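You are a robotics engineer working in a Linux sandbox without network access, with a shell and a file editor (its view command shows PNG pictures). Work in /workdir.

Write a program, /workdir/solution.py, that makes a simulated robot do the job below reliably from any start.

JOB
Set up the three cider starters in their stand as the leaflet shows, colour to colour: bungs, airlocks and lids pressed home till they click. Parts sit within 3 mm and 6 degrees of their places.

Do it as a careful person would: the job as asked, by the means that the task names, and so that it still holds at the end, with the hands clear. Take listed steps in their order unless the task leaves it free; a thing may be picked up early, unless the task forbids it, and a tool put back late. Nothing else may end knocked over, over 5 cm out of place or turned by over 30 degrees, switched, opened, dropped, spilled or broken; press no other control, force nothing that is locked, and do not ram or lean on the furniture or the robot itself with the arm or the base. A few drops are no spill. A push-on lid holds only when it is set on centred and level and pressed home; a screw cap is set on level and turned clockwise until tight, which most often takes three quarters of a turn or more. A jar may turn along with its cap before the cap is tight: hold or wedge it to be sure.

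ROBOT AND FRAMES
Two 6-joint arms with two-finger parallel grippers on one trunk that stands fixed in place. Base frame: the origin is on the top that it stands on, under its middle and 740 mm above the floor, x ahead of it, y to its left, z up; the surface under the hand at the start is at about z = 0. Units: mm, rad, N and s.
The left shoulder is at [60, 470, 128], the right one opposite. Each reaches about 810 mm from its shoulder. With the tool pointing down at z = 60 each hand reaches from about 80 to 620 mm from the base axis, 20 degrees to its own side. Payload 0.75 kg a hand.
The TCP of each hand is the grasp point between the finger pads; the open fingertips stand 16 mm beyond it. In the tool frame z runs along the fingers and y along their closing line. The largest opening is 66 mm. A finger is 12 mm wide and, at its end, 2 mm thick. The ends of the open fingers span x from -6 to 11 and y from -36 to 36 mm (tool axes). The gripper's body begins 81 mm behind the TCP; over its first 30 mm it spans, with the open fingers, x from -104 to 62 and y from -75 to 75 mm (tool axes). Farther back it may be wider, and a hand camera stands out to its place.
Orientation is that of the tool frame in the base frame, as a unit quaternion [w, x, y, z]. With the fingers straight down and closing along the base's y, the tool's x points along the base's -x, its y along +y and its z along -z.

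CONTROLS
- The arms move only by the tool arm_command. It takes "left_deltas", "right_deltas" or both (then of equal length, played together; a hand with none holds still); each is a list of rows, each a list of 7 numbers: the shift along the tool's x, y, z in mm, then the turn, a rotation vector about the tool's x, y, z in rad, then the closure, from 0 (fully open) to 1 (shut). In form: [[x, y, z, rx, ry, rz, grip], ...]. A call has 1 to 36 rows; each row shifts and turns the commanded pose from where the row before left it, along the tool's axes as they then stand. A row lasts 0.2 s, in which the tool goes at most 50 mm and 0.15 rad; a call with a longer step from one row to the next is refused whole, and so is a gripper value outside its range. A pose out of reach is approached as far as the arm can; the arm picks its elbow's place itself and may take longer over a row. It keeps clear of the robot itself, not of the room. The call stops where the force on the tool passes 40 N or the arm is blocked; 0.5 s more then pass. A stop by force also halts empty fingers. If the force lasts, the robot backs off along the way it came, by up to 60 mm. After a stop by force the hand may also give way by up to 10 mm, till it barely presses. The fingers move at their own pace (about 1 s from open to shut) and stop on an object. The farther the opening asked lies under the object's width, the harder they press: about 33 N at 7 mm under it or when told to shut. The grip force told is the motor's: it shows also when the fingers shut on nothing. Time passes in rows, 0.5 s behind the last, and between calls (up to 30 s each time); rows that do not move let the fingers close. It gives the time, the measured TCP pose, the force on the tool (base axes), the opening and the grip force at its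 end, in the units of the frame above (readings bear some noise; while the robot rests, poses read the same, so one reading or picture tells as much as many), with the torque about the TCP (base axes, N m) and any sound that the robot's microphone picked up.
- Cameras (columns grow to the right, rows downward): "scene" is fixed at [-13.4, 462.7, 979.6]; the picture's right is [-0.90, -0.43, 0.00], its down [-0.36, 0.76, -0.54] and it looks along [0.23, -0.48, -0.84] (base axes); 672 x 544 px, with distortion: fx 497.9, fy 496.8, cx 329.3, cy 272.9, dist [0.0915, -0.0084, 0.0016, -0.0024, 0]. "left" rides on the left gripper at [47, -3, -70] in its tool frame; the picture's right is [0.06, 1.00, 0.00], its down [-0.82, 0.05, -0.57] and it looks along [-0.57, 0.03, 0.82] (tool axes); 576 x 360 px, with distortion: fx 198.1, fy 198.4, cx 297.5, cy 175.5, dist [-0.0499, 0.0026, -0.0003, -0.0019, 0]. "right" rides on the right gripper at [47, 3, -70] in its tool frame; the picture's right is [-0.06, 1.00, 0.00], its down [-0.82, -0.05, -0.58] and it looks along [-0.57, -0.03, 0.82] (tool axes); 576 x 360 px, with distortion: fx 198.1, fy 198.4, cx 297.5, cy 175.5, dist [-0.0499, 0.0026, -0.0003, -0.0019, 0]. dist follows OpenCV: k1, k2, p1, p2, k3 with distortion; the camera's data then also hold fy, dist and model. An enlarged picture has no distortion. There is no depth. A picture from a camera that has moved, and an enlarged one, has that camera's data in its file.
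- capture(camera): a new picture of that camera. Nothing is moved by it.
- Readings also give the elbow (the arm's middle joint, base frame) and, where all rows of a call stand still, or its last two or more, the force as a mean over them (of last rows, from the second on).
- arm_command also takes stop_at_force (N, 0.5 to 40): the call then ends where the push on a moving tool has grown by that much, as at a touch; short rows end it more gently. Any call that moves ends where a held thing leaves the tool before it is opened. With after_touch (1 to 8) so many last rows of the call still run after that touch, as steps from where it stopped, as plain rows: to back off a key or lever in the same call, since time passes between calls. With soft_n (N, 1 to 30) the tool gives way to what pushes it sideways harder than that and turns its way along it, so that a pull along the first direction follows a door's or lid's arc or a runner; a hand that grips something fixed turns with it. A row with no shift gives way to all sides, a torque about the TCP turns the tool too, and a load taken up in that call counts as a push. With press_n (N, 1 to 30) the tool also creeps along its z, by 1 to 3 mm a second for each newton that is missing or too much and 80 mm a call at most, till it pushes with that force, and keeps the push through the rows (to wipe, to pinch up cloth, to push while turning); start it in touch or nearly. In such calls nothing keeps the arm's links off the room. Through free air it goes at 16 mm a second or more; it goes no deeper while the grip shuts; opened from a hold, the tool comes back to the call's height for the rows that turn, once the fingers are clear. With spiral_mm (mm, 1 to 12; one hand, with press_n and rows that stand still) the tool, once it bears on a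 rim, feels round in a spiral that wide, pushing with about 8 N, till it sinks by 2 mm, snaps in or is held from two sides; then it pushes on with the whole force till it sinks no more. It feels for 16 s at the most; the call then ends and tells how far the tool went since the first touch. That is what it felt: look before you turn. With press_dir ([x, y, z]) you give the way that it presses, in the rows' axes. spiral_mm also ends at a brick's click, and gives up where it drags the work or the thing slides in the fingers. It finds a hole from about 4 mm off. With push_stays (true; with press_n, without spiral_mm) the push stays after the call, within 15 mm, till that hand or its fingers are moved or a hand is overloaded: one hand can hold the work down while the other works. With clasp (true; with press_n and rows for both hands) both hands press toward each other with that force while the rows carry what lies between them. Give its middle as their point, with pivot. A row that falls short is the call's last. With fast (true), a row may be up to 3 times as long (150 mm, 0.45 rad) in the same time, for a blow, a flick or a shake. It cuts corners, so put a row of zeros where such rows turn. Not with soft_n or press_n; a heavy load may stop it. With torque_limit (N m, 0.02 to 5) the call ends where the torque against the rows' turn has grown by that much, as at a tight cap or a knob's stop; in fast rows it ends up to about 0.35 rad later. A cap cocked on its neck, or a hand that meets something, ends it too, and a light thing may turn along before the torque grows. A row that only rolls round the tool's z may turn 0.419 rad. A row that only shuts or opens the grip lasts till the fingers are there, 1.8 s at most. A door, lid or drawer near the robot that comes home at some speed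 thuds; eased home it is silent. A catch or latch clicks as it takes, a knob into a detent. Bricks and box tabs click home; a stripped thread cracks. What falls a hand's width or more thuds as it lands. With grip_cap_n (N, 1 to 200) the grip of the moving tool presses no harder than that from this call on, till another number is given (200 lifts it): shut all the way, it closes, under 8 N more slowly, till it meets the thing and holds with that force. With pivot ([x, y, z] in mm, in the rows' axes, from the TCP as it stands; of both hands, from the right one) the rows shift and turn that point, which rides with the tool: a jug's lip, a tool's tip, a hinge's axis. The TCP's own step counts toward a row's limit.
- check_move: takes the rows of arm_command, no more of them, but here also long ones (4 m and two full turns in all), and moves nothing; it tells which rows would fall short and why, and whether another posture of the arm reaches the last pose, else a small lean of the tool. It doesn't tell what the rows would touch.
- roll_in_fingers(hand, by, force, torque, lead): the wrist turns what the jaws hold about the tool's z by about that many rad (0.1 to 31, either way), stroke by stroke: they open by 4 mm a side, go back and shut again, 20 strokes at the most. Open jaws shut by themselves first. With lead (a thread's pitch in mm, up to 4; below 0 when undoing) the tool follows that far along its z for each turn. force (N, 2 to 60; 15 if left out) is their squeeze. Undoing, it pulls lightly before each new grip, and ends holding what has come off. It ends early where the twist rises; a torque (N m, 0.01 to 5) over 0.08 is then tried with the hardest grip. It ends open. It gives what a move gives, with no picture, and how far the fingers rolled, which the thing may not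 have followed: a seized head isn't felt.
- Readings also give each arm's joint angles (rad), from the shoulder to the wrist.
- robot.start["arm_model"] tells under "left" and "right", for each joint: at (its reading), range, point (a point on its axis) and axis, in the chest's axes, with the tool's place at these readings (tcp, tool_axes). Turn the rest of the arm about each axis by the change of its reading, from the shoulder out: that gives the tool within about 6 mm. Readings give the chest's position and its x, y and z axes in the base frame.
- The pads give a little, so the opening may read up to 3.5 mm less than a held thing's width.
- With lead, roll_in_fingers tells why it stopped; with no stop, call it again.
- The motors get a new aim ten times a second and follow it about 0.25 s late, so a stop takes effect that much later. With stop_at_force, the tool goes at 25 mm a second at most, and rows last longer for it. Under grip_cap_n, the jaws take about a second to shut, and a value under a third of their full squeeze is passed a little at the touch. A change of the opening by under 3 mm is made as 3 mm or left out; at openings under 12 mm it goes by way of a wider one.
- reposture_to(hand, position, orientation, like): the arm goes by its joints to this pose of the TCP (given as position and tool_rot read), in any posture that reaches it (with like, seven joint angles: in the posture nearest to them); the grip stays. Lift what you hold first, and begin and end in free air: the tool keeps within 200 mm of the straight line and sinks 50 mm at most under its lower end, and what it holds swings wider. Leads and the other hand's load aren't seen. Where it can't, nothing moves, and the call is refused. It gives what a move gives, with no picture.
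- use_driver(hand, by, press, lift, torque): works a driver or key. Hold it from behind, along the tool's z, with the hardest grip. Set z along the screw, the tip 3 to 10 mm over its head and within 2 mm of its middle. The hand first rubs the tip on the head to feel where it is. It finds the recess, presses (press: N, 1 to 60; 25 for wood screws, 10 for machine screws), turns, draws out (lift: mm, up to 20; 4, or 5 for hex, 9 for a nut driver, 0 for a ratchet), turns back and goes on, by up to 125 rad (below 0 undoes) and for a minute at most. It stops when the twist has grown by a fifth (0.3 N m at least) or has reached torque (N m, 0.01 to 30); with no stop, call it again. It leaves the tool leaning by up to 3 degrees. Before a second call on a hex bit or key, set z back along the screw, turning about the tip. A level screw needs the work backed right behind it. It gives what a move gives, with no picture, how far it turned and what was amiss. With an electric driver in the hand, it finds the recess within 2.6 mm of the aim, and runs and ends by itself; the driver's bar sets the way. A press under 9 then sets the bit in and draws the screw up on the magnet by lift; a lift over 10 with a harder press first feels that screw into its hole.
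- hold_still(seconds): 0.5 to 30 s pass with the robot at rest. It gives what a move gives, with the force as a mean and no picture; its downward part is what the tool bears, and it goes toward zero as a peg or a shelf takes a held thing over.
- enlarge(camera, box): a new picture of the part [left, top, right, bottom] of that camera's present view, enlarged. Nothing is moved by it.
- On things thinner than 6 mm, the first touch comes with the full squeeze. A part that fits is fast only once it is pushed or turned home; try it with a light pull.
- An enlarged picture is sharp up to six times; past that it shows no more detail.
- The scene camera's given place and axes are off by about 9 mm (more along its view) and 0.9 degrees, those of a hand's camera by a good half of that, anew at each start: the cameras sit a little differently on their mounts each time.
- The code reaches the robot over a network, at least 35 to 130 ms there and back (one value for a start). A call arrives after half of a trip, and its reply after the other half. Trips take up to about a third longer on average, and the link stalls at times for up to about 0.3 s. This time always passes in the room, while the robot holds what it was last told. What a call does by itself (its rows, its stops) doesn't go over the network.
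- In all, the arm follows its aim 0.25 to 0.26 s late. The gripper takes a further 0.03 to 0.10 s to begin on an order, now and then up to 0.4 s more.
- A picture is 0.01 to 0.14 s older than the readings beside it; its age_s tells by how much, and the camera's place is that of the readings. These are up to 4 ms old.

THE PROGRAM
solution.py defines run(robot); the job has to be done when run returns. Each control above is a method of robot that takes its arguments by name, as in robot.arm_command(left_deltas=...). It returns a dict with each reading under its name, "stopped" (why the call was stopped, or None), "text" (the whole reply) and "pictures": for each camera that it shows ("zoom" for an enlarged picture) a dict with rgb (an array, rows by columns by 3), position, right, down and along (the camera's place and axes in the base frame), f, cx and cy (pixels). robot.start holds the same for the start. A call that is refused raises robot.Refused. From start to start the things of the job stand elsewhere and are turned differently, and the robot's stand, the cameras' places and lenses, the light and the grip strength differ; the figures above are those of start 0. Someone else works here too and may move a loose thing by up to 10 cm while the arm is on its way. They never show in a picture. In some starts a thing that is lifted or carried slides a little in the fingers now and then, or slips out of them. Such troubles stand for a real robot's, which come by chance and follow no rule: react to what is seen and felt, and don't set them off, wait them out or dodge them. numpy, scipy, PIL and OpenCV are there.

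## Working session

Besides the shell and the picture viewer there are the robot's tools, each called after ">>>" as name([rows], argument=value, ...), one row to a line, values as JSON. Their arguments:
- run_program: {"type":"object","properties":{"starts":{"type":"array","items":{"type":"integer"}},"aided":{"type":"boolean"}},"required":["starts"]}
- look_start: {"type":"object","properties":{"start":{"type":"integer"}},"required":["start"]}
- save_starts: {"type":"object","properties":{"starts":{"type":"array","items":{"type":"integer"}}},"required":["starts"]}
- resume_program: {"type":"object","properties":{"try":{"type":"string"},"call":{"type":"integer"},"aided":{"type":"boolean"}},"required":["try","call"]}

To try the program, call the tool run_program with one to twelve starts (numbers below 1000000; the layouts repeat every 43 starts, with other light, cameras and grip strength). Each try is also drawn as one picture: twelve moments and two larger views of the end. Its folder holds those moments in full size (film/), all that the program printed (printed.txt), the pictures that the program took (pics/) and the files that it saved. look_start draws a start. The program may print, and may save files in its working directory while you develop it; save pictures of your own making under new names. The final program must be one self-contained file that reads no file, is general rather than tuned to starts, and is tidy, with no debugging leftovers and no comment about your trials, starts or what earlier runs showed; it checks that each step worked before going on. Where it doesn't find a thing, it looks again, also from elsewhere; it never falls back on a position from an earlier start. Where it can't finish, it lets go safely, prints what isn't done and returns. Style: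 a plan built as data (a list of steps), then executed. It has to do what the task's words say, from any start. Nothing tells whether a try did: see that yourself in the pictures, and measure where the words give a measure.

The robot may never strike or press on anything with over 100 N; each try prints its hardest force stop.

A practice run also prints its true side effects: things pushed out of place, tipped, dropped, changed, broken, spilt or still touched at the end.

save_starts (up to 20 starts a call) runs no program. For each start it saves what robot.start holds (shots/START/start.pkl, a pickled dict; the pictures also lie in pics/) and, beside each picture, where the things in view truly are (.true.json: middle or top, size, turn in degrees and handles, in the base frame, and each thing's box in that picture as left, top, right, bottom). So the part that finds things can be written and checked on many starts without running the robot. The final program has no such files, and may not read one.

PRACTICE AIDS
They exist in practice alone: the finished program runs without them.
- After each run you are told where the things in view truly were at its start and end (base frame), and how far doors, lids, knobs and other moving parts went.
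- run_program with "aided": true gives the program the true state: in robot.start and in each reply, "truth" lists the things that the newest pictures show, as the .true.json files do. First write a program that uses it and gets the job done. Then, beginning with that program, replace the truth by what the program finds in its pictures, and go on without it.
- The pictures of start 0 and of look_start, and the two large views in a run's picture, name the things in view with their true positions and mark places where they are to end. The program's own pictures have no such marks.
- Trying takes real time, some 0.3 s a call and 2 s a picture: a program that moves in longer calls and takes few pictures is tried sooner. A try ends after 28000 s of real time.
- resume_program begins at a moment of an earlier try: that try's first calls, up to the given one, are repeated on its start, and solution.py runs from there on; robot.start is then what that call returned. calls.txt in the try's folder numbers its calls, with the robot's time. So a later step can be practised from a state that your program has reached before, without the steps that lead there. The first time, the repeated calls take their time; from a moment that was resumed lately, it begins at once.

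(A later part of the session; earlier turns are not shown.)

```bash
cd /workdir && cat src/60_room.py src/70_world.py
```

```text
# --------------------------------------------------------------- clearance

def balls(points, radius):
    return np.c_[points, np.full(len(points), radius)]


def finger_balls(opening):
    z = np.array([16, 9, 1, -9, -20, -33, -47, -61, -75])
    back, front, thick = (np.interp(-z, [-16, 20, 60], v) for v in ([-2.3, -15.2, -20], [7.7, 15, 20], [1.5, 17.6, 32]))
    ridges = (back, 0 * z), (front, 0 * z), (back, thick / 3), (front, thick), ((back + front) / 2, thick)
    points = np.vstack([np.c_[x, y + opening / 2, z] for x, y in ridges])
    return balls(np.r_[points, points * [1, -1, 1]], 0)


# The hand's body and camera, and the forearm and upper arm by their share of the link: balls with a margin.
HAND_BALLS = np.vstack([
    balls(grid([-17, 17], span(-66, 66, 22), [-94]), 17),
    balls(grid([48], [-9, 9], [-70, -90]), 19),
    balls(grid([-82, -55], [-12, 12], [-113, -130]), 26),
    balls(grid([-91], [-9, 9], [-95]), 19),
    balls(grid([-15, 15], [-15, 15], [-115, -140]), 30),
    balls(grid([0], [0], [-170, -200]), 40),
])
# Solids of each kind: (half sizes of a box, or radius and half height of a cylinder; height of the middle).
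SOLIDS = {
    "stand": [((150, 48, 16), 0)], "lost stand": [((250, 150, 16), 0)], "holder": [((85, 22, 13), 0)],
    "bottle": [((28, 44), -17), ((23, 4), 31), ((17, 13), 48)],
    "bung": [((16.5, 7), 6), ((11.7, 6), -7)], "airlock": [((17, 23), 10), ((4, 10), -23)],
    "bell": [((11, 17), 0)], "lid": [((20.5, 5.5), 0)],
    "mast": [((56, 40), 40), ((38, 600), 600)], "base": [((112, 10), 10), ((76, 50), 50), ((90, 45), 140)],
    "leaflet": [((3, 212, 145), 143)], "prop": [((60, 212, 60), 60)],
}


def surface(kind):
    """Points on a part's surface, in its own frame."""
    profile = [(radius, z + h) for (radius, half), z in SOLIDS[kind]
               for h in np.linspace(-half, half, 2 + int(half / 15))]
    return rings(*profile)[::4]


def bodies(kind):
    """The outlines of a thing's solids."""
    return [Edge(z * Z + (grid(*np.outer(size, [-1, 1])) if len(size) == 3 else rings((size[0], -size[1]), size)))
            for size, z in SOLIDS[kind]]


def distance(kind, pose, points):
    """The distance of points from a thing's surface; below zero inside."""
    local, least = (points - origin(pose)) @ pose[:3, :3], np.inf
    for size, z in SOLIDS[kind]:
        flat = abs(local - z * Z)
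        over = (flat if len(size) == 3 else np.stack([norm(flat[..., :2]), flat[..., 2]], -1)) - size
        least = np.minimum(least, norm(np.maximum(over, 0)) + np.minimum(over.max(-1), 0))
    return least


def arm_balls(arm, q, opening, errors=None):
    """Balls (x, y, z, radius) that cover an arm at the joint readings q."""
    pose = arm.true_pose(q, errors)
    elbow, wrist = np.moveaxis(arm.chain.links(q)[2][..., 2:4, None, :], -3, 0)
    share = np.linspace(0, 1, 7)[:, None]
    hand = np.vstack([finger_balls(opening), HAND_BALLS])
    points = np.concatenate([place(pose, hand[:, :3]), elbow + share * (wrist - elbow)], -2)
    return points, np.r_[hand[:, 3], [50] * len(share)]


# ------------------------------------------------------------------- world

@dataclass(eq=False)
class Thing:
    kind: str
    colour: str = None
    pose: np.ndarray = None     # where it was last seen
    lost: bool = True
    fell: bool = False          # so it may rest in any way
    elusive: bool = False       # a search has missed it, so it may lean on something
    starter: str = None         # the colour of the starter in which it sits
    doubted: bool = False       # the last look did not find it there
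    offset: np.ndarray = None   # of a bell from the middle of its cup
    touches: int = 0            # how often it has been pressed or stroked in its starter
    clicked: bool = False
    home: bool = False

    def __str__(self):
        return self.kind if self.colour in (None, "white") else "%s %s" % (self.colour, self.kind)

    def found(self, pose):
        self.pose, self.lost = pose, False

    def fault(self):
        """What keeps a part from counting as fitted, if anything."""
        if not self.home:
            return "not fitted"
        if self.kind in PRESSES and not self.clicked:
            return "no click heard"
        if self.offset is not None and norm(self.offset) > 3:
            return "off centre"
        return None


def resting(kind, pose):
    """The nearest pose in which a thing of this kind rests on the table."""
    degrees, z = min(RESTS[kind], key=lambda rest: abs(rest[0] - np.degrees(tilt(pose))))
    along = axis(pose) if 0 < degrees < 180 else np.cross(pose[:3, 1], Z)
    return frame([pose[0, 3], pose[1, 3], z], rot(np.arctan2(along[1], along[0]) * Z) @ rot(np.radians(degrees) * Y))


def underside(kind, pose):
    return place(pose, surface(kind))[:, 2].min()


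def propped(kind, pose, turn, eye):
    """A resting pose tipped up by a turn, and moved towards the eye until it is clear of the table."""
    pose, sight = pose @ frame(rotation=rot(turn * Y)), eye - origin(pose)
    return nudge(pose, sight / sight[2] * max(-underside(kind, pose), 0))


def apart(a, b):
    """How far two poses are apart, seen from above."""
    return norm((origin(a) - origin(b))[:2])


def finds(views, needed, doubt=(1.5, 0.01)):
    """What the views show of the small parts: for each kind and colour a list of (score, view, fit)."""
    found = {}
    for view in views:
        for score, kind, colour, fit in small_parts(view, doubt):
            if score > needed:
                found.setdefault((kind, colour), []).append((score, view, fit))
    return found


def clusters(found, radius):
    """Groups finds (score, view, fit) by place, the best supported group first."""
    while found:
        spots = np.array([origin(fit.pose)[:2] for _, _, fit in found])
        near = norm(spots[:, None] - spots) < radius
        weights = np.array([score for score, _, _ in found]) ** 6
        members = near[np.argmax(near @ weights)]
        yield sorted((f for f, member in zip(found, members) if member), key=lambda f: -f[0])
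        found = [f for f, member in zip(found, members) if not member]


class World:
    """What is known of the things and the room, and the looking that finds it out."""

    # Hand poses, for the left arm and mirrored for the right one: bearing and distance from the
    # shoulder, height, and the hand's yaw, lean and sideways tip.
    PARK = (0.2, 250, 250, 0, 0, 0)
    SURVEY = [(0.4, 280, 230, -0.6, -0.4, -0.2), (0.3, 250, 290, -1.5, 0.4, -0.2), (0.5, 420, 280, -1.3, 0.4, 0),
              (1.6, 290, 230, -2.1, -0.2, -0.2), (1.1, 440, 280, -1.2, -0.6, -0.2), (0.8, 480, 260, 2.1, -0.5, 0.2),
              (0.8, 410, 280, 1.7, -0.5, -0.1), (0.15, 250, 270, 1.1, 0.3, 0), (0.3, 260, 260, 0.7, -0.3, 0)]
    SCATTER = (0.3, 50, 15, 0.6, 0.15, 0.1)
    WALL_HEIGHT = 290
    FINGER_BOX = (168, 90, 428, 252)
    ON_TABLE = np.r_[100, 100, 0.1, 1e-3, 1e-3, 0.5]

    def __init__(self, robot):
        self.arms = [Arm(robot, name) for name in HANDS]
        self.fixtures = self.stand, self.holder, self.leaflet = [Thing("stand"), Thing("holder"), Thing("leaflet")]
        self.parts = [Thing(kind, "white" if kind == "bell" else colour) for kind in KINDS for colour in COLOURS]
        self.body = [("mast", frame())] + [("base", frame(arm.chain.shoulder * [1, 1, 0])) for arm in self.arms]
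        self.walls = np.array([660.0, 600.0, -560.0])
        self.sightings = []
        self.feet = {}
        self.imagined = []
        self.mishaps = []
        self.random = np.random.default_rng(0)

    def other(self, arm):
        return self.arms[self.arms.index(arm) - 1]

    @staticmethod
    def station(arm, bearing, reach, height, yaw, lean, tip):
        s = -arm.side
        pose = frame(arm.chain.shoulder * [1, 1, 0] + reach * heading(s * bearing) + height * Z,
                     hand_pose(s * (bearing + yaw), lean) @ rot(s * tip * X))
        return arm.joints(pose)

    # The first look round

    def first_survey(self):
        views = []
        for arm in self.arms:
            self.visit(arm, self.PARK)
        for scatter in (0, 0.3):
            for arm in [arm for arm in self.arms if not self.calibrated(arm)]:
                views += self.look_round(arm, self.scattered(scatter))
            self.first_calibration(views)
            if all(self.calibrated(arm) for arm in self.arms):
                break
        self.find_walls(views)
        for thing in self.fixtures:
            self.find_fixture(views, thing)
        self.find_bottles(views)
        self.find_small_parts(views)

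    def scattered(self, scatter):
        return self.SURVEY + scatter * self.random.normal(size=np.shape(self.SURVEY)) * self.SCATTER

    def look_round(self, arm, spots):
        fingers = 0
        for spot in spots:
            self.visit(arm, spot)
            yield arm.look()
            if fingers < 2:
                fingers += self.see_fingers(arm)
        self.visit(arm, self.PARK)

    def calibrated(self, arm):
        agreeing = [s.in_hand for s in self.sightings if s.arm is arm and s.error < 4]
        return any(agreeing) and len(agreeing) >= 12

    def visit(self, arm, spot):
        with suppress(Trouble):
            arm.follow([self.station(arm, *spot)])
        arm.wait()

    def see_fingers(self, arm):
        """Finds the open fingers in the hand's own picture, which tells where its camera sits."""
        view = arm.look(self.FINGER_BOX)
        view.pose = arm.camera_in_hand()
        edges = finger_edges(arm.opening)
        shifts = grid(span(-18, 18, 1.5), span(-18, 18, 1.5), span(-16, 16, 8))
        guess = best_shift([view], edges, None, frame(), shifts, 4)
        fit = fit_shape([view], edges, None, guess, [5, 5, 8, 0.02, 0.02, 0.03], (12, 8, 5, 3, 2))
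        if fit.support > 0.85:
            self.sightings.append(Sighting(view, Landmark(frame(), np.r_[[0.1] * 3, [1e-3] * 3], False), fit, True))
        return fit.support > 0.85

    def first_calibration(self, views):
        """Calibrates the arms on the small parts: first roughly on the coloured ones, then on all."""
        fingers = [s for s in self.sightings if s.in_hand]
        rough, fine = ((8, 0.05), 90, (60, 40, 25, 15, 10, 7, 5, 4, 3)), ((2, 0.015), 15, (6, 4, 3, 3))
        for doubt, radius, limits in (rough, fine):
            self.sightings = list(fingers)
            for (kind, _), found in finds(views, 0.7, doubt).items():
                count = 1 if kind != "bell" else 3 if radius < 50 else 0
                for group in list(clusters(found, radius))[:count]:
                    landmark = Landmark(resting(kind, group[0][2].pose), self.ON_TABLE)
                    self.sightings += [Sighting(view, landmark, fit) for _, view, fit in group]
            calibrate(self.arms, self.sightings, limits)
            for view in views:
                view.pose = view.arm.camera_pose(view.q)

    def find_walls(self, views):
        table = cv2.blur(top_view(views, ["table"], 0)["table"], (5, 5))
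        xs, ys = TABLE
        ahead = np.percentile(table[:, abs(ys) < 560], 75, axis=1) < 0.6
        beside = np.percentile(table[(xs > 200) & (xs < 620)], 60, axis=0) < 0.6
        self.walls = np.array([min(xs[ahead & (xs > 600)], default=xs[-1]),
                               min(ys[beside & (ys > 540)], default=ys[-1]),
                               max(ys[beside & (ys < -540)], default=ys[0])])

    def find_fixture(self, views, thing):
        """Looks for the stand, the holder or the leaflet anywhere in the views."""
        pose = match(views, *PATTERNS[thing.kind])
        if pose is not None:
            thing.found(resting(thing.kind, pose))
            if thing is self.stand:
                spread = [5, 5, 0.1, 1e-3, 1e-3, 0.05]
                self.move_stand(fit_shape(facing(views, thing.pose), OUTLINES["stand"], None, thing.pose, spread).pose)

    def missing(self, kind, colour):
        return next((t for t in self.parts if t.lost and (t.kind, t.colour) == (kind, colour)), None)

    def find_bottles(self, views):
        for _, colour, pose in bottles(views):
            thing = self.missing("bottle", colour)
            if thing and not self.taken("bottle", pose, 20):
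                thing.found(pose)

    def find_small_parts(self, views):
        groups = [(sum(f[0] ** 6 for f in group), key, group)
                  for key, found in finds(views, 0.55).items() for group in clusters(found, 15)]
        for weight, (kind, colour), group in sorted(groups, key=lambda g: -g[0]):
            thing, pose = self.missing(kind, colour), resting(kind, group[0][2].pose)
            if thing and weight > 0.08 and not self.taken(kind, pose):
                fit = fit_shape([f[1] for f in group], OUTLINES[kind], colour, pose, self.ON_TABLE, (3, 2))
                thing.found(resting(kind, fit.pose))

    # Keeping track of things

    def standing(self):
        """The things that have a place and are not in a hand."""
        held = [arm.held for arm in self.arms]
        return [t for t in self.fixtures + self.parts if t.pose is not None and t not in held]

    def taken(self, kind, pose, margin=5):
        """Whether something is known to be where a thing seems to be, other than what it may have pushed away."""
        light = KINDS[1:] if kind == "bottle" else ()
        others = [t for t in self.standing() if not t.lost and t.kind not in ("leaflet", *light)]
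        return any(distance(t.kind, t.pose, origin(pose)) < margin for t in others)

    def pushed_away(self, thing):
        """The loose parts that cannot be where they were, since this thing is there now."""
        return [t for t in self.parts if t is not thing and not t.lost and not t.starter
                and distance(thing.kind, thing.pose, place(t.pose, surface(t.kind))).min() < -4]

    def notice_moves(self, view):
        """Follows the loose small parts that a view shows at new places, and gives them."""
        moved = []
        seen = [(kind, colour, fit) for score, kind, colour, fit in small_parts(view)
                if score > 0.75 and norm(view.local(origin(fit.pose))) < 300]
        for kind, colour, fit in seen:
            gone = [t for t in self.standing() if (t.kind, t.colour) == (kind, colour) and not t.starter and not t.fell
                    and apart(t.pose, fit.pose) < 130 and all(apart(t.pose, other.pose) > 12 for _, _, other in seen)]
            if gone and not self.taken(kind, fit.pose):
                moved.append(min(gone, key=lambda t: apart(t.pose, fit.pose)))
                moved[-1].found(resting(kind, fit.pose))
        return moved

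    def lookouts(self, thing):
        """Where to look for a lost thing from, as (arm, joint readings); those facing its last place come first."""
        found = []
        for arm in self.arms:
            for spot in np.vstack([self.scattered(1) for _ in range(4)]):
                q = self.station(arm, *spot)
                if arm.chain.room(q) > 0.1 and self.clearance(arm, q, 66) > 25:
                    cost = self.random.random() * (1 + 150 * len(self.mishaps))
                    if thing.pose is not None:
                        local = origin(inverse(arm.camera_pose(q)) @ thing.pose)
                        cost += norm(local) + 500 * norm(unit(local) - unit(np.array([0, -0.35, 1])))
                    found.append((cost, arm, q))
        return [f[1:] for f in sorted(found, key=lambda f: f[0])[:12]]

    def suspects(self, view, thing):
        """The pixels that show a lost part's colour and nothing known, the nearest to its last place first."""
        ink = view.ink["juice" if thing.kind == "bottle" else thing.colour].copy()
        for kind, pose in self.obstacles():
            ink[cv2.dilate(np.uint8(view.silhouette(bodies(kind), pose)), np.ones((5, 5))) > 0] = 0
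        back, left, right = self.walls
        found = [(0 if thing.pose is None else apart(thing.pose, frame(spot)), middle)
                 for _, middle, spot, area in patches(view, ink)
                 if 120 < area < 9000 and TABLE[0][0] < spot[0] < back and right < spot[1] < left]
        return [middle for _, middle in sorted(found, key=lambda f: f[0])[:3]]

    def drop(self, arm):
        """Notes that a part has left the hand: into a starter that was waiting for it, or to somewhere unknown."""
        thing, pose, arm.held = arm.held, arm.pose @ arm.in_hand, None
        for colour in COLOURS:
            waiting = thing.colour in (colour, "white") and len(self.starter(colour)) == KINDS.index(thing.kind)
            if waiting and apart(pose, self.seat(thing.kind, colour)) < 12:
                thing.starter, thing.pose, thing.doubted = colour, self.seat(thing.kind, colour), True
        if not thing.starter:
            thing.pose, thing.lost, thing.fell = resting(thing.kind, pose), True, True

    # The starters

    def move_stand(self, pose):
        self.stand.found(pose)
        for colour, x in SOCKETS.items():
            self.move_starter(colour, place(pose, np.array([[x, 4, -16]]))[0])

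    def move_starter(self, colour, foot):
        self.feet[colour] = foot
        for thing in self.starter(colour):
            thing.pose = self.seat(thing.kind, colour)

    def starter(self, colour):
        """The parts that sit in one socket, from the bottom up."""
        return [thing for thing in self.parts if thing.starter == colour]

    def seat(self, kind, colour):
        return frame(self.feet[colour] + FITTINGS[kind].height * Z)

    def goal(self, kind, colour):
        return nudge(self.seat(kind, colour), FITTINGS[kind].let_go * Z)

    @contextmanager
    def imagine(self, kind, colours):
        """For a while, takes the earlier steps as done, and this one for these colours."""
        self.imagined = [(k, self.seat(k, colour)) for k in KINDS[:KINDS.index(kind) + 1]
                         for colour in (colours if k == kind else COLOURS)]
        yield
        self.imagined = []

    # Clearance

    def obstacles(self, ignore=()):
        found = self.imagined + self.body
        for thing in self.standing():
            if thing is self.leaflet:
                found += [("leaflet", thing.pose @ frame(rotation=rot(LEAFLET_LEAN * Y))),
                          ("prop", thing.pose @ frame(85 * X))]
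            elif thing is self.stand and thing.lost:
                found.append(("lost stand", thing.pose))
            elif not thing.lost and thing not in ignore:
                found.append((thing.kind, thing.pose))
        return found

    def room_for(self, points, radii, ignore=()):
        """The least distance of each set of balls from the walls and the things, up to 60 mm."""
        x, y, z = np.moveaxis(points, -1, 0)
        low_walls = np.maximum(np.minimum(self.walls[0] - x, y - self.walls[2]), z - self.WALL_HEIGHT)
        room = np.minimum(np.minimum(low_walls, self.walls[1] - y) + 10, 60.0 + radii)
        for kind, pose in self.obstacles(ignore):
            size = max(norm(np.array(size)) + abs(height) for size, height in SOLIDS[kind])
            near = (abs(x - pose[0, 3]) < size + 70) & (abs(y - pose[1, 3]) < size + 70) & (z < pose[2, 3] + size + 70)
            room[near] = np.minimum(room[near], distance(kind, pose, points[near]))
        return (room - radii).min(-1)

    def clearance(self, arm, q, opening, ignore=()):
        """How clear of the table and the things an arm is at the joint readings q."""
        points, radii = arm_balls(arm, q, opening)
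        height = (points[..., 2] - radii).min(-1)
        return np.minimum.reduce([self.room_for(points, radii, ignore), 3.5 * height, height + 5])

    def body_room(self, arm, q, opening):
        """How clear of the robot's own body an arm is by its uncalibrated readings, which the robot goes by."""
        points, radii = arm_balls(arm, q, opening, 0 * arm.errors)
        return np.min([(distance(kind, pose, points) - radii).min(-1) for kind, pose in self.body], 0)

    def travel_room(self, arm, q):
        """How clear an arm and its load are, also of the other arm; below zero where a bottle would tip."""
        room = self.clearance(arm, q, arm.opening)
        other = self.other(arm)
        (points, radii), (far, sizes) = ((p[..., -len(HAND_BALLS) - 7::2, :], r[-len(HAND_BALLS) - 7::2])
                                         for p, r in (arm_balls(arm, q, 0), arm_balls(other, other.q, 0)))
        room = np.minimum(room, (norm(points[..., None, :] - far) - radii[:, None] - sizes).min((-1, -2)) - 60)
        if arm.held:
            pose = arm.true_pose(q) @ arm.in_hand
            points = place(pose, surface(arm.held.kind))
            room = np.minimum.reduce([room, self.room_for(points, 0), points[..., 2].min(-1)])
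            if arm.held.kind == "bottle":
                room[tilt(pose) > max(0.25, 1.2 * tilt(arm.pose @ arm.in_hand))] = -100
        return room

    def misgivings(self, arm, q):
        """A cost for joint readings near those of a try that went wrong."""
        return sum(2 * ramp(-abs(q - at).max(-1), -0.6, -0.2) for who, at in self.mishaps if who is arm)
```

```bash
cd /workdir && cat src/80_plan.py
```

```text
# ---------------------------------------------------------------- planning

@dataclass
class Grip:
    """How the fingers meet a part."""
    hands: np.ndarray      # the hand's poses in the part's frame, one for each of SPINS
    lean: float            # degrees between the fingers and the part's axis
    cost: float            # of working at a starter with this lean
    width: float           # of the part between the fingers
    opening: float         # of the fingers as they come and go
    squeeze: float         # with none, the fingertips rest on the part's top
    margin: float = 2.5    # the least room between the hand and other things


def grips(leans, width, opening, squeeze, height, depth, lowest=-np.inf, roll=0):
    """A grip for each lean.  The fingers meet the part at `height` along its axis, `depth` beyond the TCP;
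    their tips stay above the height `lowest`."""
    found = []
    for lean, cost in leans.items():
        turn = hand_pose(SPINS, np.radians(lean)) @ rot(roll * Z)
        touch = (2.5 + (0 if squeeze else 5) * np.sign(lean)) * X + depth * Z
        poses = frame(height * Z - turn @ touch, turn)
        tips = place(poses, np.array([[-2.3, 0, 16], [7.7, 0, 16]]))[..., 2].min()
        found.append(Grip(nudge(poses, max(lowest - tips, 0) * Z), lean, cost, width, opening, squeeze))
    return found


SPINS = np.radians(span(0, 345, 15))
UPRIGHT = {12: 0, 0: 0.2, 25: 0.6, -12: 0.8, -25: 2, 38: np.inf}
STEEP = {12: 0, 0: 0.2, 25: 0.3, -12: 0.8, 38: 1, -25: 1.5, 50: 3, 60: 5}
SIDEWAYS = {55: 0, 65: 0.3, 78: 0.8, 90: 1.5, 30: 0, 12: 0} | dict.fromkeys((105, 120, -60, -75, -90, -105, -120), 20)
TURNING = dict.fromkeys((45, -45, 90, -90, 135, -135, 180), np.inf)
GRIPS = {
    "bottle": grips(UPRIGHT, 34, 52, 200, height=57, depth=3, lowest=41),
    "bung": grips(STEEP, 33, 49, 10, height=7, depth=9, lowest=1),
    "airlock": grips(SIDEWAYS, 33.6, 50, 200, height=2, depth=5, lowest=-12),
    "bell": grips(STEEP, 22, 38, 10, height=13, depth=11, lowest=7),
    "lid": grips(STEEP, 41, 57, 10, height=1, depth=11, lowest=-3.3),
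}
# For a part that has fallen over and has to be turned on the table first.
TURNS = {
    "bottle": grips(TURNING | {55: np.inf}, 56, 66, 200, height=0, depth=7),
    "bung": grips(TURNING, 33, 49, 10, height=6, depth=9),
    "airlock": grips(TURNING, 33.6, 50, 200, height=10, depth=5),
    "bell": grips(TURNING, 22, 38, 10, height=0, depth=9),
    "lid": grips(TURNING, 41, 57, 10, height=0, depth=11),
}
# By or near its ends, for a part that lies close beside something else.
ENDS = {
    "bottle": [grip for z in (-45, -25, 12) for grip in grips(TURNING | {65: np.inf}, 56, 66, 200, height=z, depth=9)],
    "airlock": grips({90: np.inf, -90: np.inf}, 46, 60, 12, height=10, depth=24, roll=np.pi / 2),
    "bell": grips({90: np.inf, -90: np.inf}, 34, 46, 10, height=0, depth=8, roll=np.pi / 2),
}
PRESSES = {
    "bung": grips(STEEP, 0, 18, 0, height=13, depth=16, lowest=13),
    "airlock": grips(STEEP, 33.6, 50, 200, height=22, depth=5, lowest=-12),
    "lid": grips(STEEP, 0, 20, 0, height=5.5, depth=16, lowest=5.5),
}
HOVER = 55
SHUT = 0.5         # the opening at which the fingers all but touch
CUP_DEPTH = 8      # from a cup's rim down to the top of its bell
RELAY_COST = 2.5


@dataclass
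class Way:
    """A way to hold a part at a pose: the hand's pose in the part's frame, and the joint readings above it."""
    cost: float
    arm: Arm
    grip: Grip
    pose: np.ndarray
    hand: np.ndarray
    above: np.ndarray

    def plus(self, cost):
        return replace(self, cost=self.cost + cost)


def arm_ways(world, arm, thing, pose, options):
    """For each of these grips, the best way to hold a thing at a pose; its cost is infinite if there is none."""
    opening = max(grip.opening for grip in options)
    poses = pose @ np.array([grip.hands for grip in options])
    lowest = place(poses, finger_balls(opening)[:, :3])[..., 2].min(-1)
    poses = np.repeat(nudge(poses, np.clip(2 - lowest, 0, 5)[..., None] * Z)[:, :, None], 2, 2)
    slant = abs(poses[..., 2, 1]) * (options[0].squeeze > 0)
    q, above = both = np.stack([arm.joints(nudge(poses, z * Z), np.array([False, True])) for z in (0, HOVER)])
    room, wrist = arm.chain.room(both).min(0), np.nan_to_num(abs(both[..., 4]).min(0))
    good = (room > 0.07) & (wrist > 0.25) & (np.nan_to_num(abs(q - above)).max(-1) < 0.7)
    good &= (slant < 0.45) & (origin(poses)[..., 2] > 150 * poses[..., 2, 2])
    cost = np.full(room.shape, np.inf)
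    if good.any():
        clear = world.clearance(arm, np.linspace(q[good], above[good], 3), opening, [thing]).min(0)
        cost[good] = (np.where(clear > options[0].margin, (np.maximum(8 - clear, 0) / 3) ** 2 - clear / 100, np.inf)
                      + (np.maximum(0.35 - room[good], 0) / 0.2) ** 2 + (np.maximum(0.7 - wrist[good], 0) / 0.4) ** 2
                      + (np.maximum(0.95 - above[good][:, 2], 0) / 0.3) ** 2
                      + abs(q[good]) @ [0, 0, 0, 0.3, 0, 0.1] + 0.3 * (q[good][:, 4] < 0)
                      + 4 * ramp(-world.body_room(arm, q[good], opening), -14, 0)
                      + 6 * slant[good] + 0.5 * arm.give(q[good]) + world.misgivings(arm, above[good]))
    best = [(k, *np.unravel_index(np.argmin(row), row.shape)) for k, row in enumerate(cost)]
    return [Way(cost[at], arm, options[at[0]], pose, inverse(pose) @ poses[at], above[at]) for at in best]


def ways(world, thing, pose, options, arms=None):
    return [way for arm in arms or world.arms for way in arm_ways(world, arm, thing, pose, options)]


def starter_ways(world, thing, pose, options, arms=None):
    return [way.plus(way.grip.cost) for way in ways(world, thing, pose, options, arms)]


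def costs(options):
    return np.array([way.cost for way in options])


def cheapest(options, trouble):
    way = min(options, key=lambda way: way.cost, default=None)
    if way is None or way.cost == np.inf:
        raise Trouble(trouble)
    return way


def grips_for(thing):
    return GRIPS[thing.kind] + (TURNS[thing.kind] if thing.fell else [])


def spare_grips(thing):
    """Sets of grips for a part that lies too close to something else: narrower, by its ends, or just brushing past."""
    narrow = [replace(grip, opening=grip.width + 8) for grip in grips_for(thing)]
    for options in filter(None, (narrow, ENDS.get(thing.kind))):
        yield options
        yield [replace(grip, opening=grip.width + 5, hands=grip.hands @ frame(-3 * Z), margin=-1.5) for grip in options]


def free_poses(world, thing):
    """Poses on the free table that suit one arm or both: in a part's usual rest, and in others after a fall."""
    spots = grid(span(-20, 600, 20), span(-600, 600, 20), [10])
    size = 65 if thing.kind == "bottle" and thing.fell else 35
    room = world.room_for(spots[:, None] + np.multiply.outer([0, 100], Z), np.array([size, 50]), [thing])
    left, right = (((norm((spots - arm.chain.shoulder)[:, :2]) - 370) / 100) ** 2 for arm in world.arms)
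    cramped = np.where(room < 12, np.inf, -np.minimum(room, 30) / 15)
    rests = rest_poses(RESTS[thing.kind][:3 if thing.fell else 1], 6)
    for reach in [left + right] * 6 + [2 * left, 2 * right] * 4:
        k = np.argmin(reach + cramped)
        if cramped[k] < np.inf:
            yield from (nudge(pose, spots[k] * [1, 1, 0]) for pose in rests)
        cramped[norm(spots - spots[k]) < 70] = np.inf


def relays(world, thing, last):
    """Where a part could be put down on its way.  `last` is the cost of each arm and grip at the way's end.

    Gives the poses, the cost of each arm and grip at each pose, and the cost of going on from each."""
    with world.imagine(thing.kind, COLOURS):
        poses = list(free_poses(world, thing))
        table = np.reshape([costs(ways(world, thing, pose, grips_for(thing))) for pose in poses], (-1, len(last)))
    ends = last
    for _ in range(3):
        onward = RELAY_COST + (table + ends).min(1)
        ends = np.minimum(last, (table + onward[:, None]).min(0, initial=np.inf))
    return poses, table, onward


def plan_pick(world, thing, goal, direct):
    """The best way to pick a part up, so as to take it to its goal directly or by way of the table."""
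    picks = ways(world, thing, thing.pose, grips_for(thing))
    if costs(picks).min() == np.inf:
        picks = [way for options in spare_grips(thing) for way in ways(world, thing, thing.pose, options)]
        return cheapest(picks, "no way to get at the %s" % thing)
    last = costs(starter_ways(world, thing, goal, grips_for(thing)))
    rest = last if direct else last + np.inf
    if (costs(picks) + rest).min() > costs(picks).min() + last.min() + RELAY_COST + 1:
        _, table, onward = relays(world, thing, last)
        rest = np.minimum(rest, (table + onward[:, None]).min(0, initial=np.inf))
    return cheapest([way.plus(cost) for way, cost in zip(picks, rest)], "no way to move the %s" % thing)


def plan_put(world, arm, goal, direct):
    """The best way to put the held part down: at its goal, or on the table on its way there (no goal: anywhere)."""
    thing = arm.held
    held = [replace(arm.grip, hands=frame(rotation=rot(SPINS[:, None] * Z)) @ inverse(arm.in_hand))]
    options = starter_ways(world, thing, goal, held, [arm]) if direct else []
    last = np.zeros(2 * len(grips_for(thing)))
    if goal is not None:
        last = costs(starter_ways(world, thing, goal, grips_for(thing)))
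    if costs(options).min(initial=np.inf) > last.min() + RELAY_COST + 1:
        poses, _, onward = relays(world, thing, last)
        with world.imagine(thing.kind, COLOURS):
            for k in np.argsort(onward):
                if onward[k] < costs(options).min(initial=np.inf):
                    options += [way.plus(onward[k]) for way in arm_ways(world, arm, thing, poses[k], held)]
    return cheapest(options, "no way to put the %s down" % thing)


def plan_press(world, thing):
    """The best way to press a part in its starter, or just to look at it there."""
    options = PRESSES.get(thing.kind, GRIPS[thing.kind])
    pose = thing.pose if thing.kind in PRESSES else world.goal(thing.kind, thing.starter)
    return cheapest(starter_ways(world, thing, pose, options), "no way to get at the %s" % thing)


def plan_stroke(world, bell):
    """The best way for the shut fingers to come down on the outer side of a bell in its cup.

    Drawn by its middle, the bell would only rock.  The fingers come and go open, so as not to hide it."""
    turns = np.vstack([hand_pose(SPINS, np.radians(lean)) @ rot(roll * Z)
                       for lean in span(-20, 36, 8) for roll in (0, np.pi / 2, -np.pi / 2)])
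    tips, behind = (finger_balls(0)[k::9, :3] @ np.swapaxes(turns, 1, 2) for k in (0, 1))
    heights = tips[..., 2:] - tips[..., 2:].min(1, keepdims=True)
    shifts = 8 * unit(bell.offset) - np.average(tips, 1, np.repeat(heights < 0.05, 3, 2))
    at_rim = tips + (behind - tips) * (CUP_DEPTH - heights) / (behind - tips)[..., 2:]
    inside = norm((np.hstack([tips, at_rim]) + shifts[:, None])[..., :2]).max(1) < 13.5
    grip = Grip(frame(shifts + 17 * Z, turns)[inside], lean=0, cost=0, width=0, opening=SHUT, squeeze=0, margin=5)
    over_rim = nudge(bell.pose, (CUP_DEPTH + 6) * Z)
    way = cheapest(ways(world, bell, over_rim, [grip]), "no way to get at the %s" % bell)
    return replace(way, grip=replace(grip, opening=30))


def plan_order(world, kind):
    """The order of the starters in which no part stands in the way of a later one."""

    @cache
    def cost(colour, before):
        with world.imagine(kind, before):
            return costs(starter_ways(world, None, world.goal(kind, colour), GRIPS[kind])).min(initial=100)

    return min(permutations(COLOURS), key=lambda order: sum(cost(c, frozenset(order[:k])) for k, c in enumerate(order)))


def hemmed_in(world, thing):
    """Whether a part will be hard to get at once the starters have grown."""
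    now = costs(ways(world, thing, thing.pose, grips_for(thing))).min(initial=100)
    with world.imagine(thing.kind, COLOURS):
        return costs(ways(world, thing, thing.pose, grips_for(thing))).min() > now + RELAY_COST


def lookout(world, arm, view, points, enough, stride):
    """The way to a place nearby from which the points are seen past the hand's load, unless this view shows enough."""
    shifts = np.r_[[0 * X], grid(stride * span(-3, 3, 1), stride * span(-3, 3, 1), [20])]
    seen = view.sees(view.project(points - shifts[:, None])).mean(1)
    if seen[0] < enough:
        for shift in shifts[np.argsort(0.06 * norm(shifts) / stride - seen)[:20]]:
            q = arm.joints(nudge(arm.pose, shift), arm.q[4] < 0)
            if arm.chain.room(q) > 0.07 and world.travel_room(arm, q[None])[0] > 18:
                return route(world, arm, q)
    return []


def route(world, arm, goal):
    """Joint waypoints to a goal that keep clear of everything, and keep a bottle upright."""
    ends = np.array([arm.q, goal])
    lifted = [arm.joints(nudge(arm.true_pose(q), z * Z), q[4] < 0) for q in ends for z in (30, 70, 120, 180)]
    mixed = np.linspace(*ends, 100) + world.random.normal(size=(100, 6)) * [0.25, 0.3, 0.3, 0.1, 0.3, 0.3]
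    spots = np.linspace(*origin(arm.true_pose(ends)), 240)
    spots += world.random.uniform([-120, -120, 0], [80, 120, 150], (240, 3))
    yaws = rot(world.random.uniform(-np.pi, np.pi, (240, 1)) * Z)
    level = arm.joints(frame(spots, yaws @ arm.pose[:3, :3]), arm.q[4] < 0)
    nodes = np.vstack([ends, lifted, world.station(arm, *world.PARK), mixed, level])
    nodes = nodes[(arm.chain.room(nodes) > 0.05) | (np.arange(len(nodes)) < 2)]
    room = world.travel_room(arm, nodes)
    nodes, room = (v[(room > 15) | (np.arange(len(room)) < 2)] for v in (nodes, room))
    lengths = norm((nodes[:, None] - nodes) * [2, 2, 2, 0.7, 1, 0.4]) + 0.3
    checked = set()
    for _ in range(600 if room[1] > 0 else 0):
        _, previous = dijkstra(lengths, indices=0, return_predecessors=True)
        if previous[1] < 0:
            break
        way = [1]
        while way[0]:
            way.insert(0, previous[way[0]])
        for a, b in zip(way, way[1:]):
            if (a, b) not in checked:
                path = np.linspace(nodes[a], nodes[b], int(lengths[a, b] * 14) + 3)
                run = np.r_[0, np.cumsum(norm(np.diff(origin(arm.chain.pose(path)), axis=0)))]
                needed = np.minimum(np.minimum(room[a] + 0.1 * run, room[b] + 0.1 * (run[-1] - run)), 22) - 2
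                if (world.travel_room(arm, path) < needed).any():
                    lengths[a, b] = lengths[b, a] = np.inf
                    break
                checked.add((a, b))
        else:
            return nodes[way[1:]]
    raise Trouble("no clear way for the %s arm" % arm.name)
```

```bash
cd /workdir && cat src/90_job.py
```

```text
# --------------------------------------------------------------------- job

class Job:
    """The skills that carry out the steps."""

    # How well a pose is known before a look (shift, turn).
    ON_TABLE = np.r_[4, 4, 0.5, 0.005, 0.005, 0.1]
    PROPPED = np.r_[8, 8, 12, 0.3, 0.3, 0.3]
    IN_SOCKET = np.r_[3, 3, 0.6, 0.002, 0.002, 0.002]
    IN_HAND = np.r_[1, 0.7, 1, 0.015, 0.03, 0.015]
    SLID = np.r_[4, 1, 4, 0.03, 0.15, 0.03]
    # Where a part that does not go in is tried next, from its place.
    PECKS = [0 * X, 0 * X] + [heading(k * 2 * np.pi / 3) for k in range(3)]
    # The size at which parts show between the fingers.
    HELD_SCALES = {"bottle": 1, "bung": [1, 0.945, 1], "airlock": 0.99, "bell": 0.99, "lid": 0.99}
    # Parts that look much the same the other way round.
    REVERSED = {"airlock": frame(20 * Z, DOWN), "bell": frame(0 * Z, DOWN), "lid": frame(0 * Z, DOWN)}
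    TRIES = 6
    PRESS_TRIES = 3
    # How far off the middle of its cup a bell may stay, after no stroke, one stroke, and so on.
    BELL_PLAY = (2.0, 2.1, 2.2, 2.4, 2.6, np.inf)

    def __init__(self, robot):
        self.world = World(robot)
        self.heading_for = None, None

    # Moving about

    def travel(self, arm, goal):
        self.heading_for = arm, goal
        self.park(self.world.other(arm))
        arm.carry(route(self.world, arm, goal))

    def approach(self, way):
        """Brings an empty hand over a part, ready for its grip.  Gives the arm."""
        way.arm.grip = way.grip
        way.arm.set_opening(way.grip.opening)
        self.travel(way.arm, way.above)
        return way.arm

    def park(self, arm):
        goal = self.world.station(arm, *World.PARK)
        if abs(arm.q - goal).max() > 0.1:
            arm.follow(route(self.world, arm, goal))

    def let_go(self, arm, opening):
        """Opens the fingers and lifts them clear.  Fingers that open against something are first drawn out of it."""
        arm.relax()
        arm.set_opening(opening)
        for _ in range(2):
            if arm.opening < opening - 2.5:
                arm.set_opening(arm.opening - 3, 10)
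                arm.go([nudge(arm.pose, 8 * Z)])
                arm.set_opening(opening)
        arm.held = None
        arm.rise()

    # Looking

    def see_table(self, arm):
        """Checks that the small parts around the hand are where they were."""
        moved = self.world.notice_moves(self.hide_tall(arm, arm.look()))
        if moved:
            raise Trouble("the %s has been moved" % moved[0])

    def hide_tall(self, arm, view, but=None):
        """Masks the held part in a view, and all starters but one."""
        for thing in self.world.parts:
            if thing.starter not in (None, but) or thing is arm.held:
                view.block(bodies(thing.kind), thing.pose if thing.starter else arm.pose @ arm.in_hand)
        return view

    @contextmanager
    def past_load(self, arm, points, enough, stride, starter=None):
        """Meanwhile holds the hand a little aside, if its load hides too many of the points."""
        path = [arm.q]
        if arm.held:
            path.extend(lookout(self.world, arm, self.hide_tall(arm, arm.look(), starter), points, enough, stride))
        arm.carry(path[1:])
        yield
        arm.carry(path[-2::-1])

    def fit_part(self, view, thing, guess, reach):
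        """Fits a loose part.  One that fell may also lean on something, or lie on top of it."""
        edges = close_up(thing.kind, guess)
        start = best_shift([view], edges, thing.colour, guess, shifts_within(reach, 1), 3)
        fit = level = fit_shape([view], edges, thing.colour, guess, self.ON_TABLE, (8, 5, 3, 2), start)
        for turn in (0, -0.3, 0.3, -0.6, 0.6) if thing.fell and level.support < 0.85 else ():
            guess = propped(thing.kind, level.pose, turn, origin(view.pose))
            other = fit_shape([view], edges, thing.colour, guess, self.PROPPED, (12, 8, 5, 3, 2))
            if other.support > max(fit.support, level.support + 0.15) and -4 < underside(thing.kind, other.pose) < 36:
                fit = other
        return fit

    def see_part(self, arm, thing, reach):
        """Measures a loose part that should lie within reach of its known place."""
        view = arm.zoom(place(thing.pose, surface(thing.kind)))
        fit = self.fit_part(view, thing, thing.pose, reach)
        if thing.kind in self.REVERSED and (thing.fell or fit.support < 0.8):
            other = self.fit_part(view, thing, thing.pose @ self.REVERSED[thing.kind], reach)
            if other.support > 0.7 and other.merit > 1.2 * fit.merit:
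                thing.pose = other.pose
                raise Trouble("the %s is the other way round" % thing)
        if fit.support < {"bottle": 0.42, "lid": 0.5}.get(thing.kind, 0.65) or fit.in_sight < 0.4:
            thing.lost = True
            raise Trouble("the %s is not where it was" % thing)
        thing.pose = fit.pose

    def see_held(self, arm):
        """Measures how the part sits in the hand.  Gives how far it has slid, in mm."""
        thing, before = arm.held, arm.in_hand
        if not arm.grips():
            raise Trouble("the %s has slipped out of the fingers" % thing)
        edges = [edge.moved(scale=self.HELD_SCALES[thing.kind]) for edge in close_up(thing.kind, thing.pose)]
        sure = 0.6 if thing.kind == "bottle" else 0.8
        view = arm.zoom(place(arm.pose @ before, surface(thing.kind)))
        view.pose = arm.camera_in_hand()
        start = best_shift([view], edges, thing.colour, before, grid(span(-3, 3, 0.5), span(-2, 2, 0.5), [0]), 3)
        fit = fit_shape([view], edges, thing.colour, before, self.IN_HAND, (8, 5, 3, 2), start)
        needed = max(fit.support + 0.2, sure - 0.02)
        by_body = arm.grip.width > 50    # then too little of a bottle shows to tell a large slide
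        for turn in span(-0.9, 0.9, 0.15) if fit.support < sure and not by_body else ():
            guess = nudge(before, turn=turn * Y)
            guess = best_shift([view], edges, thing.colour, guess, grid(span(-14, 14, 1), [0], span(-14, 14, 2)), 3)
            other = fit_shape([view], edges, thing.colour, guess, self.SLID, (8, 5, 3, 2))
            if other.support > max(fit.support, needed) and other.in_sight > 0.4:
                fit = other
        if fit.support > sure - 0.15:
            arm.hold(thing, fit.pose)
        arm.astray = fit.support <= sure - 0.15 or norm(axis(arm.in_hand) - arm.grip.hands[0, 2, :3]) > 0.35
        thing.fell |= arm.astray
        return max(norm(origin(arm.in_hand) - origin(before)), 40 * norm(axis(arm.in_hand) - axis(before)))

    def see_stand(self, arm):
        world, edges = self.world, CLOSE_UPS["stand"]
        contour = np.vstack([points for _, points, *_ in arm.wide.contour(edges, None, world.stand.pose)])
        with self.past_load(arm, place(world.stand.pose, contour), 0.14, 30):
            view = self.hide_tall(arm, arm.look())
        start = best_shift([view], edges, None, world.stand.pose, shifts_within(6, 1))
        fit = fit_shape([view], edges, None, world.stand.pose, [4, 4, 0.5, 0.002, 0.002, 0.03], (4, 3, 2), start)
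        if fit.in_sight < 0.1:
            raise Trouble("the stand is out of sight")
        if fit.support < 0.4:
            world.stand.lost = True
            raise Trouble("the stand is not where it was")
        world.move_stand(fit.pose)

    def see_starter(self, arm, colour):
        """Measures where a starter's top is, and checks that its topmost part is there."""
        world = self.world
        top = world.starter(colour)[-1]
        foot, edges = frame(world.feet[colour]), STARTERS[top.kind]
        points = place(foot, np.vstack([edge.points for edge in edges]))
        with self.past_load(arm, place(foot, rings((14, points[:, 2].max()))), 0.25, 12, colour):
            view = arm.zoom(points, lenient=False)
            if arm.held:
                view.block(bodies(arm.held.kind), arm.pose @ arm.in_hand)
        start = best_shift([view], edges, colour, foot, shifts_within(7, 0.7), 3)
        fit = fit_shape([view], edges, colour, frame(origin(foot) * [1, 1, 0]), self.IN_SOCKET, (8, 5, 3, 2), start)
        checks_bell = top.kind in ("bell", "lid") and not top.home
        white = bell_showing(view, fit.pose) if checks_bell else 0
        if fit.in_sight < 0.15 or white is None:
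            raise Trouble("the %s is out of sight" % top)
        if fit.support < 0.45 or checks_bell and (white > 0.4) != (top.kind == "bell"):
            if top.doubted and not top.home:
                top.starter, top.clicked, top.lost, top.fell = None, False, True, True
                top.pose = resting(top.kind, top.pose)
            else:
                world.stand.lost = fit.support < 0.45
            top.doubted = not top.doubted
            raise Trouble("the %s does not sit as it should" % top)
        if checks_bell and top.kind == "bell":
            top.offset = bell_offset(view, fit.pose)
        top.doubted = False
        world.move_starter(colour, origin(fit.pose))

    def spot_part(self, arm, view, thing):
        """Looks closely at whatever in a view could be a lost part, resting in any way."""
        for leaning, pixel in product((False, True)[:1 + thing.elusive], self.world.suspects(view, thing)):
            guesses = likely_rests(view, thing.kind, thing.colour, pixel, leaning)
            close = arm.zoom(np.vstack([place(guess, surface(thing.kind)) for guess in guesses]))
            fit = max((self.fit_part(close, thing, guess, 3) for guess in guesses), key=lambda fit: fit.merit)
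            sure = fit.support > 0.8
            if thing.kind == "bottle":
                band = banded(close, fit.pose, thing.colour)
                alone = sum(t.lost and t.kind == "bottle" for t in self.world.parts) == 1
                sure = fit.support > 0.55 and (alone if band is None else band)
            if sure and fit.in_sight > 0.6 and not self.world.taken(thing.kind, fit.pose):
                thing.found(fit.pose)
                thing.fell |= abs(np.degrees(tilt(fit.pose)) - RESTS[thing.kind][0][0]) > 8
                return

    def search(self, thing):
        """Looks for a lost thing from one place after another."""
        world, views = self.world, []
        for arm, q in world.lookouts(thing):
            with suppress(Trouble):
                self.travel(arm, q)
                views.append(arm.look())
                if thing in world.fixtures:
                    world.find_fixture(views, thing)
                else:
                    self.spot_part(arm, views[-1], thing)
            if not thing.lost:
                break
        else:
            thing.fell = thing.elusive = True
            raise Trouble("the %s is nowhere to be seen" % thing)
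        for other in world.pushed_away(thing) if thing.fell else ():
            other.lost = other.fell = True
            with suppress(Trouble):
                self.search(other)

    # Handling

    def pick(self, thing, colour, direct):
        way = plan_pick(self.world, thing, self.world.goal(thing.kind, colour), direct)
        arm = self.approach(way)
        self.see_table(arm)
        self.see_part(arm, thing, 8)
        arm.descend(thing.pose @ way.hand, (28,))
        arm.wait()
        self.see_part(arm, thing, 3)
        arm.descend(thing.pose @ way.hand, (10, 0))
        arm.set_opening(0, way.grip.squeeze)
        arm.wait()
        if not arm.grips():
            raise Trouble("the fingers missed the %s" % thing)
        planned = inverse(way.hand)
        arm.hold(thing, nudge(planned, gap(planned, inverse(arm.pose) @ thing.pose)[:3] * [1, 0, 1]))
        arm.rise()
        self.see_held(arm)

    def put(self, arm, colour, direct):
        """Takes the held part into its starter, or to the table on its way there (no colour: just sets it down)."""
        thing, goal = arm.held, self.world.goal(arm.held.kind, colour) if colour else None
        way = plan_put(self.world, arm, goal, direct and not arm.astray)
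        self.travel(arm, way.above)
        if way.pose is goal:
            arm.look()
        else:
            self.see_table(arm)
        if self.see_held(arm) > 4 or arm.astray and way.pose is goal:
            raise Trouble("the %s slid in the fingers" % thing)
        if way.pose is goal:
            self.insert(arm, colour)
        else:
            arm.descend(arm.aim(way.pose), (25, 12, 6))
            arm.lower(arm.aim(way.pose), -4, 1.0)
            thing.found(resting(thing.kind, arm.pose @ arm.in_hand))
            self.let_go(arm, arm.grip.opening)

    def insert(self, arm, colour):
        world, thing, fitting = self.world, arm.held, FITTINGS[arm.held.kind]
        leaning = tilt(arm.in_hand) < np.radians(148)
        sight = fitting.entry + 7 if leaning else fitting.let_go + HOVER
        for again, peck in enumerate(self.PECKS):
            if leaning or again:
                arm.descend(arm.aim(world.seat(thing.kind, colour)), (sight + 10, sight))
                arm.wait()
            if thing.kind == "bottle":
                self.see_stand(arm)
            else:
                self.see_starter(arm, colour)
            hand = nudge(arm.aim(world.seat(thing.kind, colour)), peck)
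            arm.descend(hand, [fitting.entry + h for h in (20, 9, 3) if fitting.entry + h < sight - 3])
            arm.lower(hand, fitting.let_go, fitting.ease)
            if thing.kind in ("bung", "lid"):
                self.see_held(arm)
            pose = inverse(world.seat(thing.kind, colour)) @ arm.pose @ arm.in_hand
            if pose[2, 3] < (fitting.entry + fitting.let_go) / 2 and tilt(pose) < 0.17:
                break
            arm.relax()
            arm.glide(nudge(hand, (fitting.entry + 15) * Z), 0.4)
            arm.wait()
            self.see_held(arm)
            if arm.astray:
                raise Trouble("the %s turned in the fingers" % thing)
        else:
            raise Trouble("the %s does not go in" % thing)
        thing.starter, thing.pose, thing.touches = colour, world.seat(thing.kind, colour), 0
        if fitting.push:
            arm.push_home(hand, fitting.push)
        self.let_go(arm, arm.grip.width + 6 if thing.kind == "bell" else arm.grip.opening)
        if not self.needs_press(thing):
            self.see_starter(arm, colour)
            thing.home = thing.kind != "bell" or self.seen_centred(thing)

    def needs_press(self, thing):
        thing.clicked |= any(arm.clicked for arm in self.world.arms)
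        return thing.kind in PRESSES and not thing.clicked and thing.touches < self.PRESS_TRIES

    def needs_stroke(self, thing):
        return thing.offset is not None and norm(thing.offset) > self.BELL_PLAY[thing.touches]

    def seen_centred(self, bell):
        return bell.offset is not None and not self.needs_stroke(bell)

    def finish(self, thing):
        """Checks a part that sits in its starter, and presses it home if it needs that."""
        way = plan_press(self.world, thing)
        arm = self.approach(way)
        if not (thing.doubted and self.needs_press(thing)):
            self.see_starter(arm, thing.starter)
        if self.needs_press(thing):
            hand = thing.pose @ way.hand
            arm.descend(hand, (22, 10, 1 if way.grip.squeeze else 7))
            if way.grip.squeeze:
                arm.set_opening(0, way.grip.squeeze)
            arm.push_home(hand, np.inf)
            thing.touches += 1
            self.let_go(arm, way.grip.opening)
            self.see_starter(arm, thing.starter)
            if self.needs_press(thing):
                raise Trouble("the %s does not click" % thing)
        thing.home = not self.needs_stroke(thing)

    def centre(self, bell):
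        """Draws a bell towards the middle of its cup with the shut fingertips."""
        bell.touches += 1
        way, offset = plan_stroke(self.world, bell), bell.offset
        arm = self.approach(way)
        self.see_starter(arm, bell.starter)
        arm.set_opening(SHUT)
        arm.stroke(bell.pose @ way.hand, -offset)
        arm.set_opening(way.grip.opening)
        self.see_starter(arm, bell.starter)
        bell.home = self.seen_centred(bell)

    # Getting over mishaps

    def recover(self, arm):
        """Finds out what a hand still holds, and takes it up into the clear."""
        arm.wait()
        if arm.held and (arm.held.starter or not arm.grips()):
            self.world.drop(arm)
        if not arm.held and arm.closure == 1:
            self.let_go(arm, arm.grip.opening)
        elif self.world.travel_room(arm, arm.q[None])[0] < 15:
            arm.rise()

    def attempt(self, skill, *arguments):
        try:
            skill(*arguments)
        except (Trouble, ValueError, LookupError, TypeError, cv2.error) as trouble:
            print("Trouble:", trouble)
            self.world.mishaps.append(self.heading_for)
            for arm in self.world.arms:
                with suppress(Trouble):
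                    self.recover(arm)

    def advance(self, thing, colour, direct):
        """Does the next thing that brings a part nearer to its place, whatever state it is in."""
        world = self.world
        holder = next((arm for arm in world.arms if arm.held), None)
        if holder:
            self.put(holder, None if world.stand.lost else colour, direct and not world.stand.lost)
        elif world.stand.lost or thing.lost:
            self.search(world.stand if world.stand.lost else thing)
        elif thing.starter and self.needs_stroke(thing) and not thing.doubted:
            self.centre(thing)
        elif thing.starter:
            self.finish(thing)
        else:
            self.pick(thing, colour, direct)

    def work(self, thing, done, colour=None, direct=False):
        """Works on one thing until it is done or has failed too often, and ends with empty hands."""
        world = self.world
        world.mishaps = []
        for arm in world.arms:
            arm.clicked = False
        for _ in range(5 * self.TRIES):
            if len(world.mishaps) >= self.TRIES or not any(arm.held for arm in world.arms) and done():
                break
            self.attempt(self.advance, thing, colour, direct)
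        for arm in world.arms:
            for skill in [self.set_down] * self.TRIES + [self.let_down] * 2:
                if arm.held:
                    self.attempt(skill, arm)

    def set_down(self, arm):
        self.put(arm, None, False)

    def let_down(self, arm):
        """Lowers the held part onto whatever is below it."""
        floor = nudge(arm.pose, -arm.pose[2, 3] * Z)
        for _ in range(4):
            arm.lower(floor, 0, 1.0)
        self.world.drop(arm)
        self.let_go(arm, arm.grip.opening)

    # The steps of the plan; each tells whether the next may follow

    def survey(self):
        """Calibrates the arms and finds everything."""
        world = self.world
        self.attempt(world.first_survey)
        self.work(world.stand, lambda: not world.stand.lost)
        for thing in world.fixtures + world.parts:
            if thing.lost and not world.stand.lost:
                self.attempt(self.search, thing)
        return not world.stand.lost

    def make_room(self):
        """Moves those small parts to the free table that the starters would hem in."""
        for thing, colour in zip(self.world.parts, COLOURS * len(KINDS)):
            if thing.kind != "bottle" and not thing.lost:
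                self.work(thing, lambda: not thing.lost and not hemmed_in(self.world, thing), colour)
        return True

    def part_for(self, kind, colour):
        seat = self.world.seat(kind, colour)
        fitting = [t for t in self.world.parts
                   if t.kind == kind and t.colour in (colour, "white") and t.starter in (colour, None)]
        return min(fitting, key=lambda t: (not t.starter, np.inf if t.lost else apart(t.pose, seat)))

    def fit_all(self, kind):
        """Brings the three parts of a kind home; one that fails is tried again after the others."""
        for colour in plan_order(self.world, kind) * 3:
            thing = self.part_for(kind, colour)
            self.work(thing, lambda: thing.home, colour, True)
        return all(thing.home for thing in self.world.parts if thing.kind == kind)

    def withdraw(self):
        for arm in self.world.arms * 3:
            self.attempt(self.park, arm)

    def report(self):
        undone = ["%s (%s)" % (thing, fault) for thing in self.world.parts if (fault := thing.fault())]
        print("Not done: " + ", ".join(undone) if undone else "All three starters are set up.")


def run(robot):
    job = Job(robot)
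    for step, *details in PLAN:
        if not getattr(job, step)(*details):
            break
    job.withdraw()
    job.report()
```

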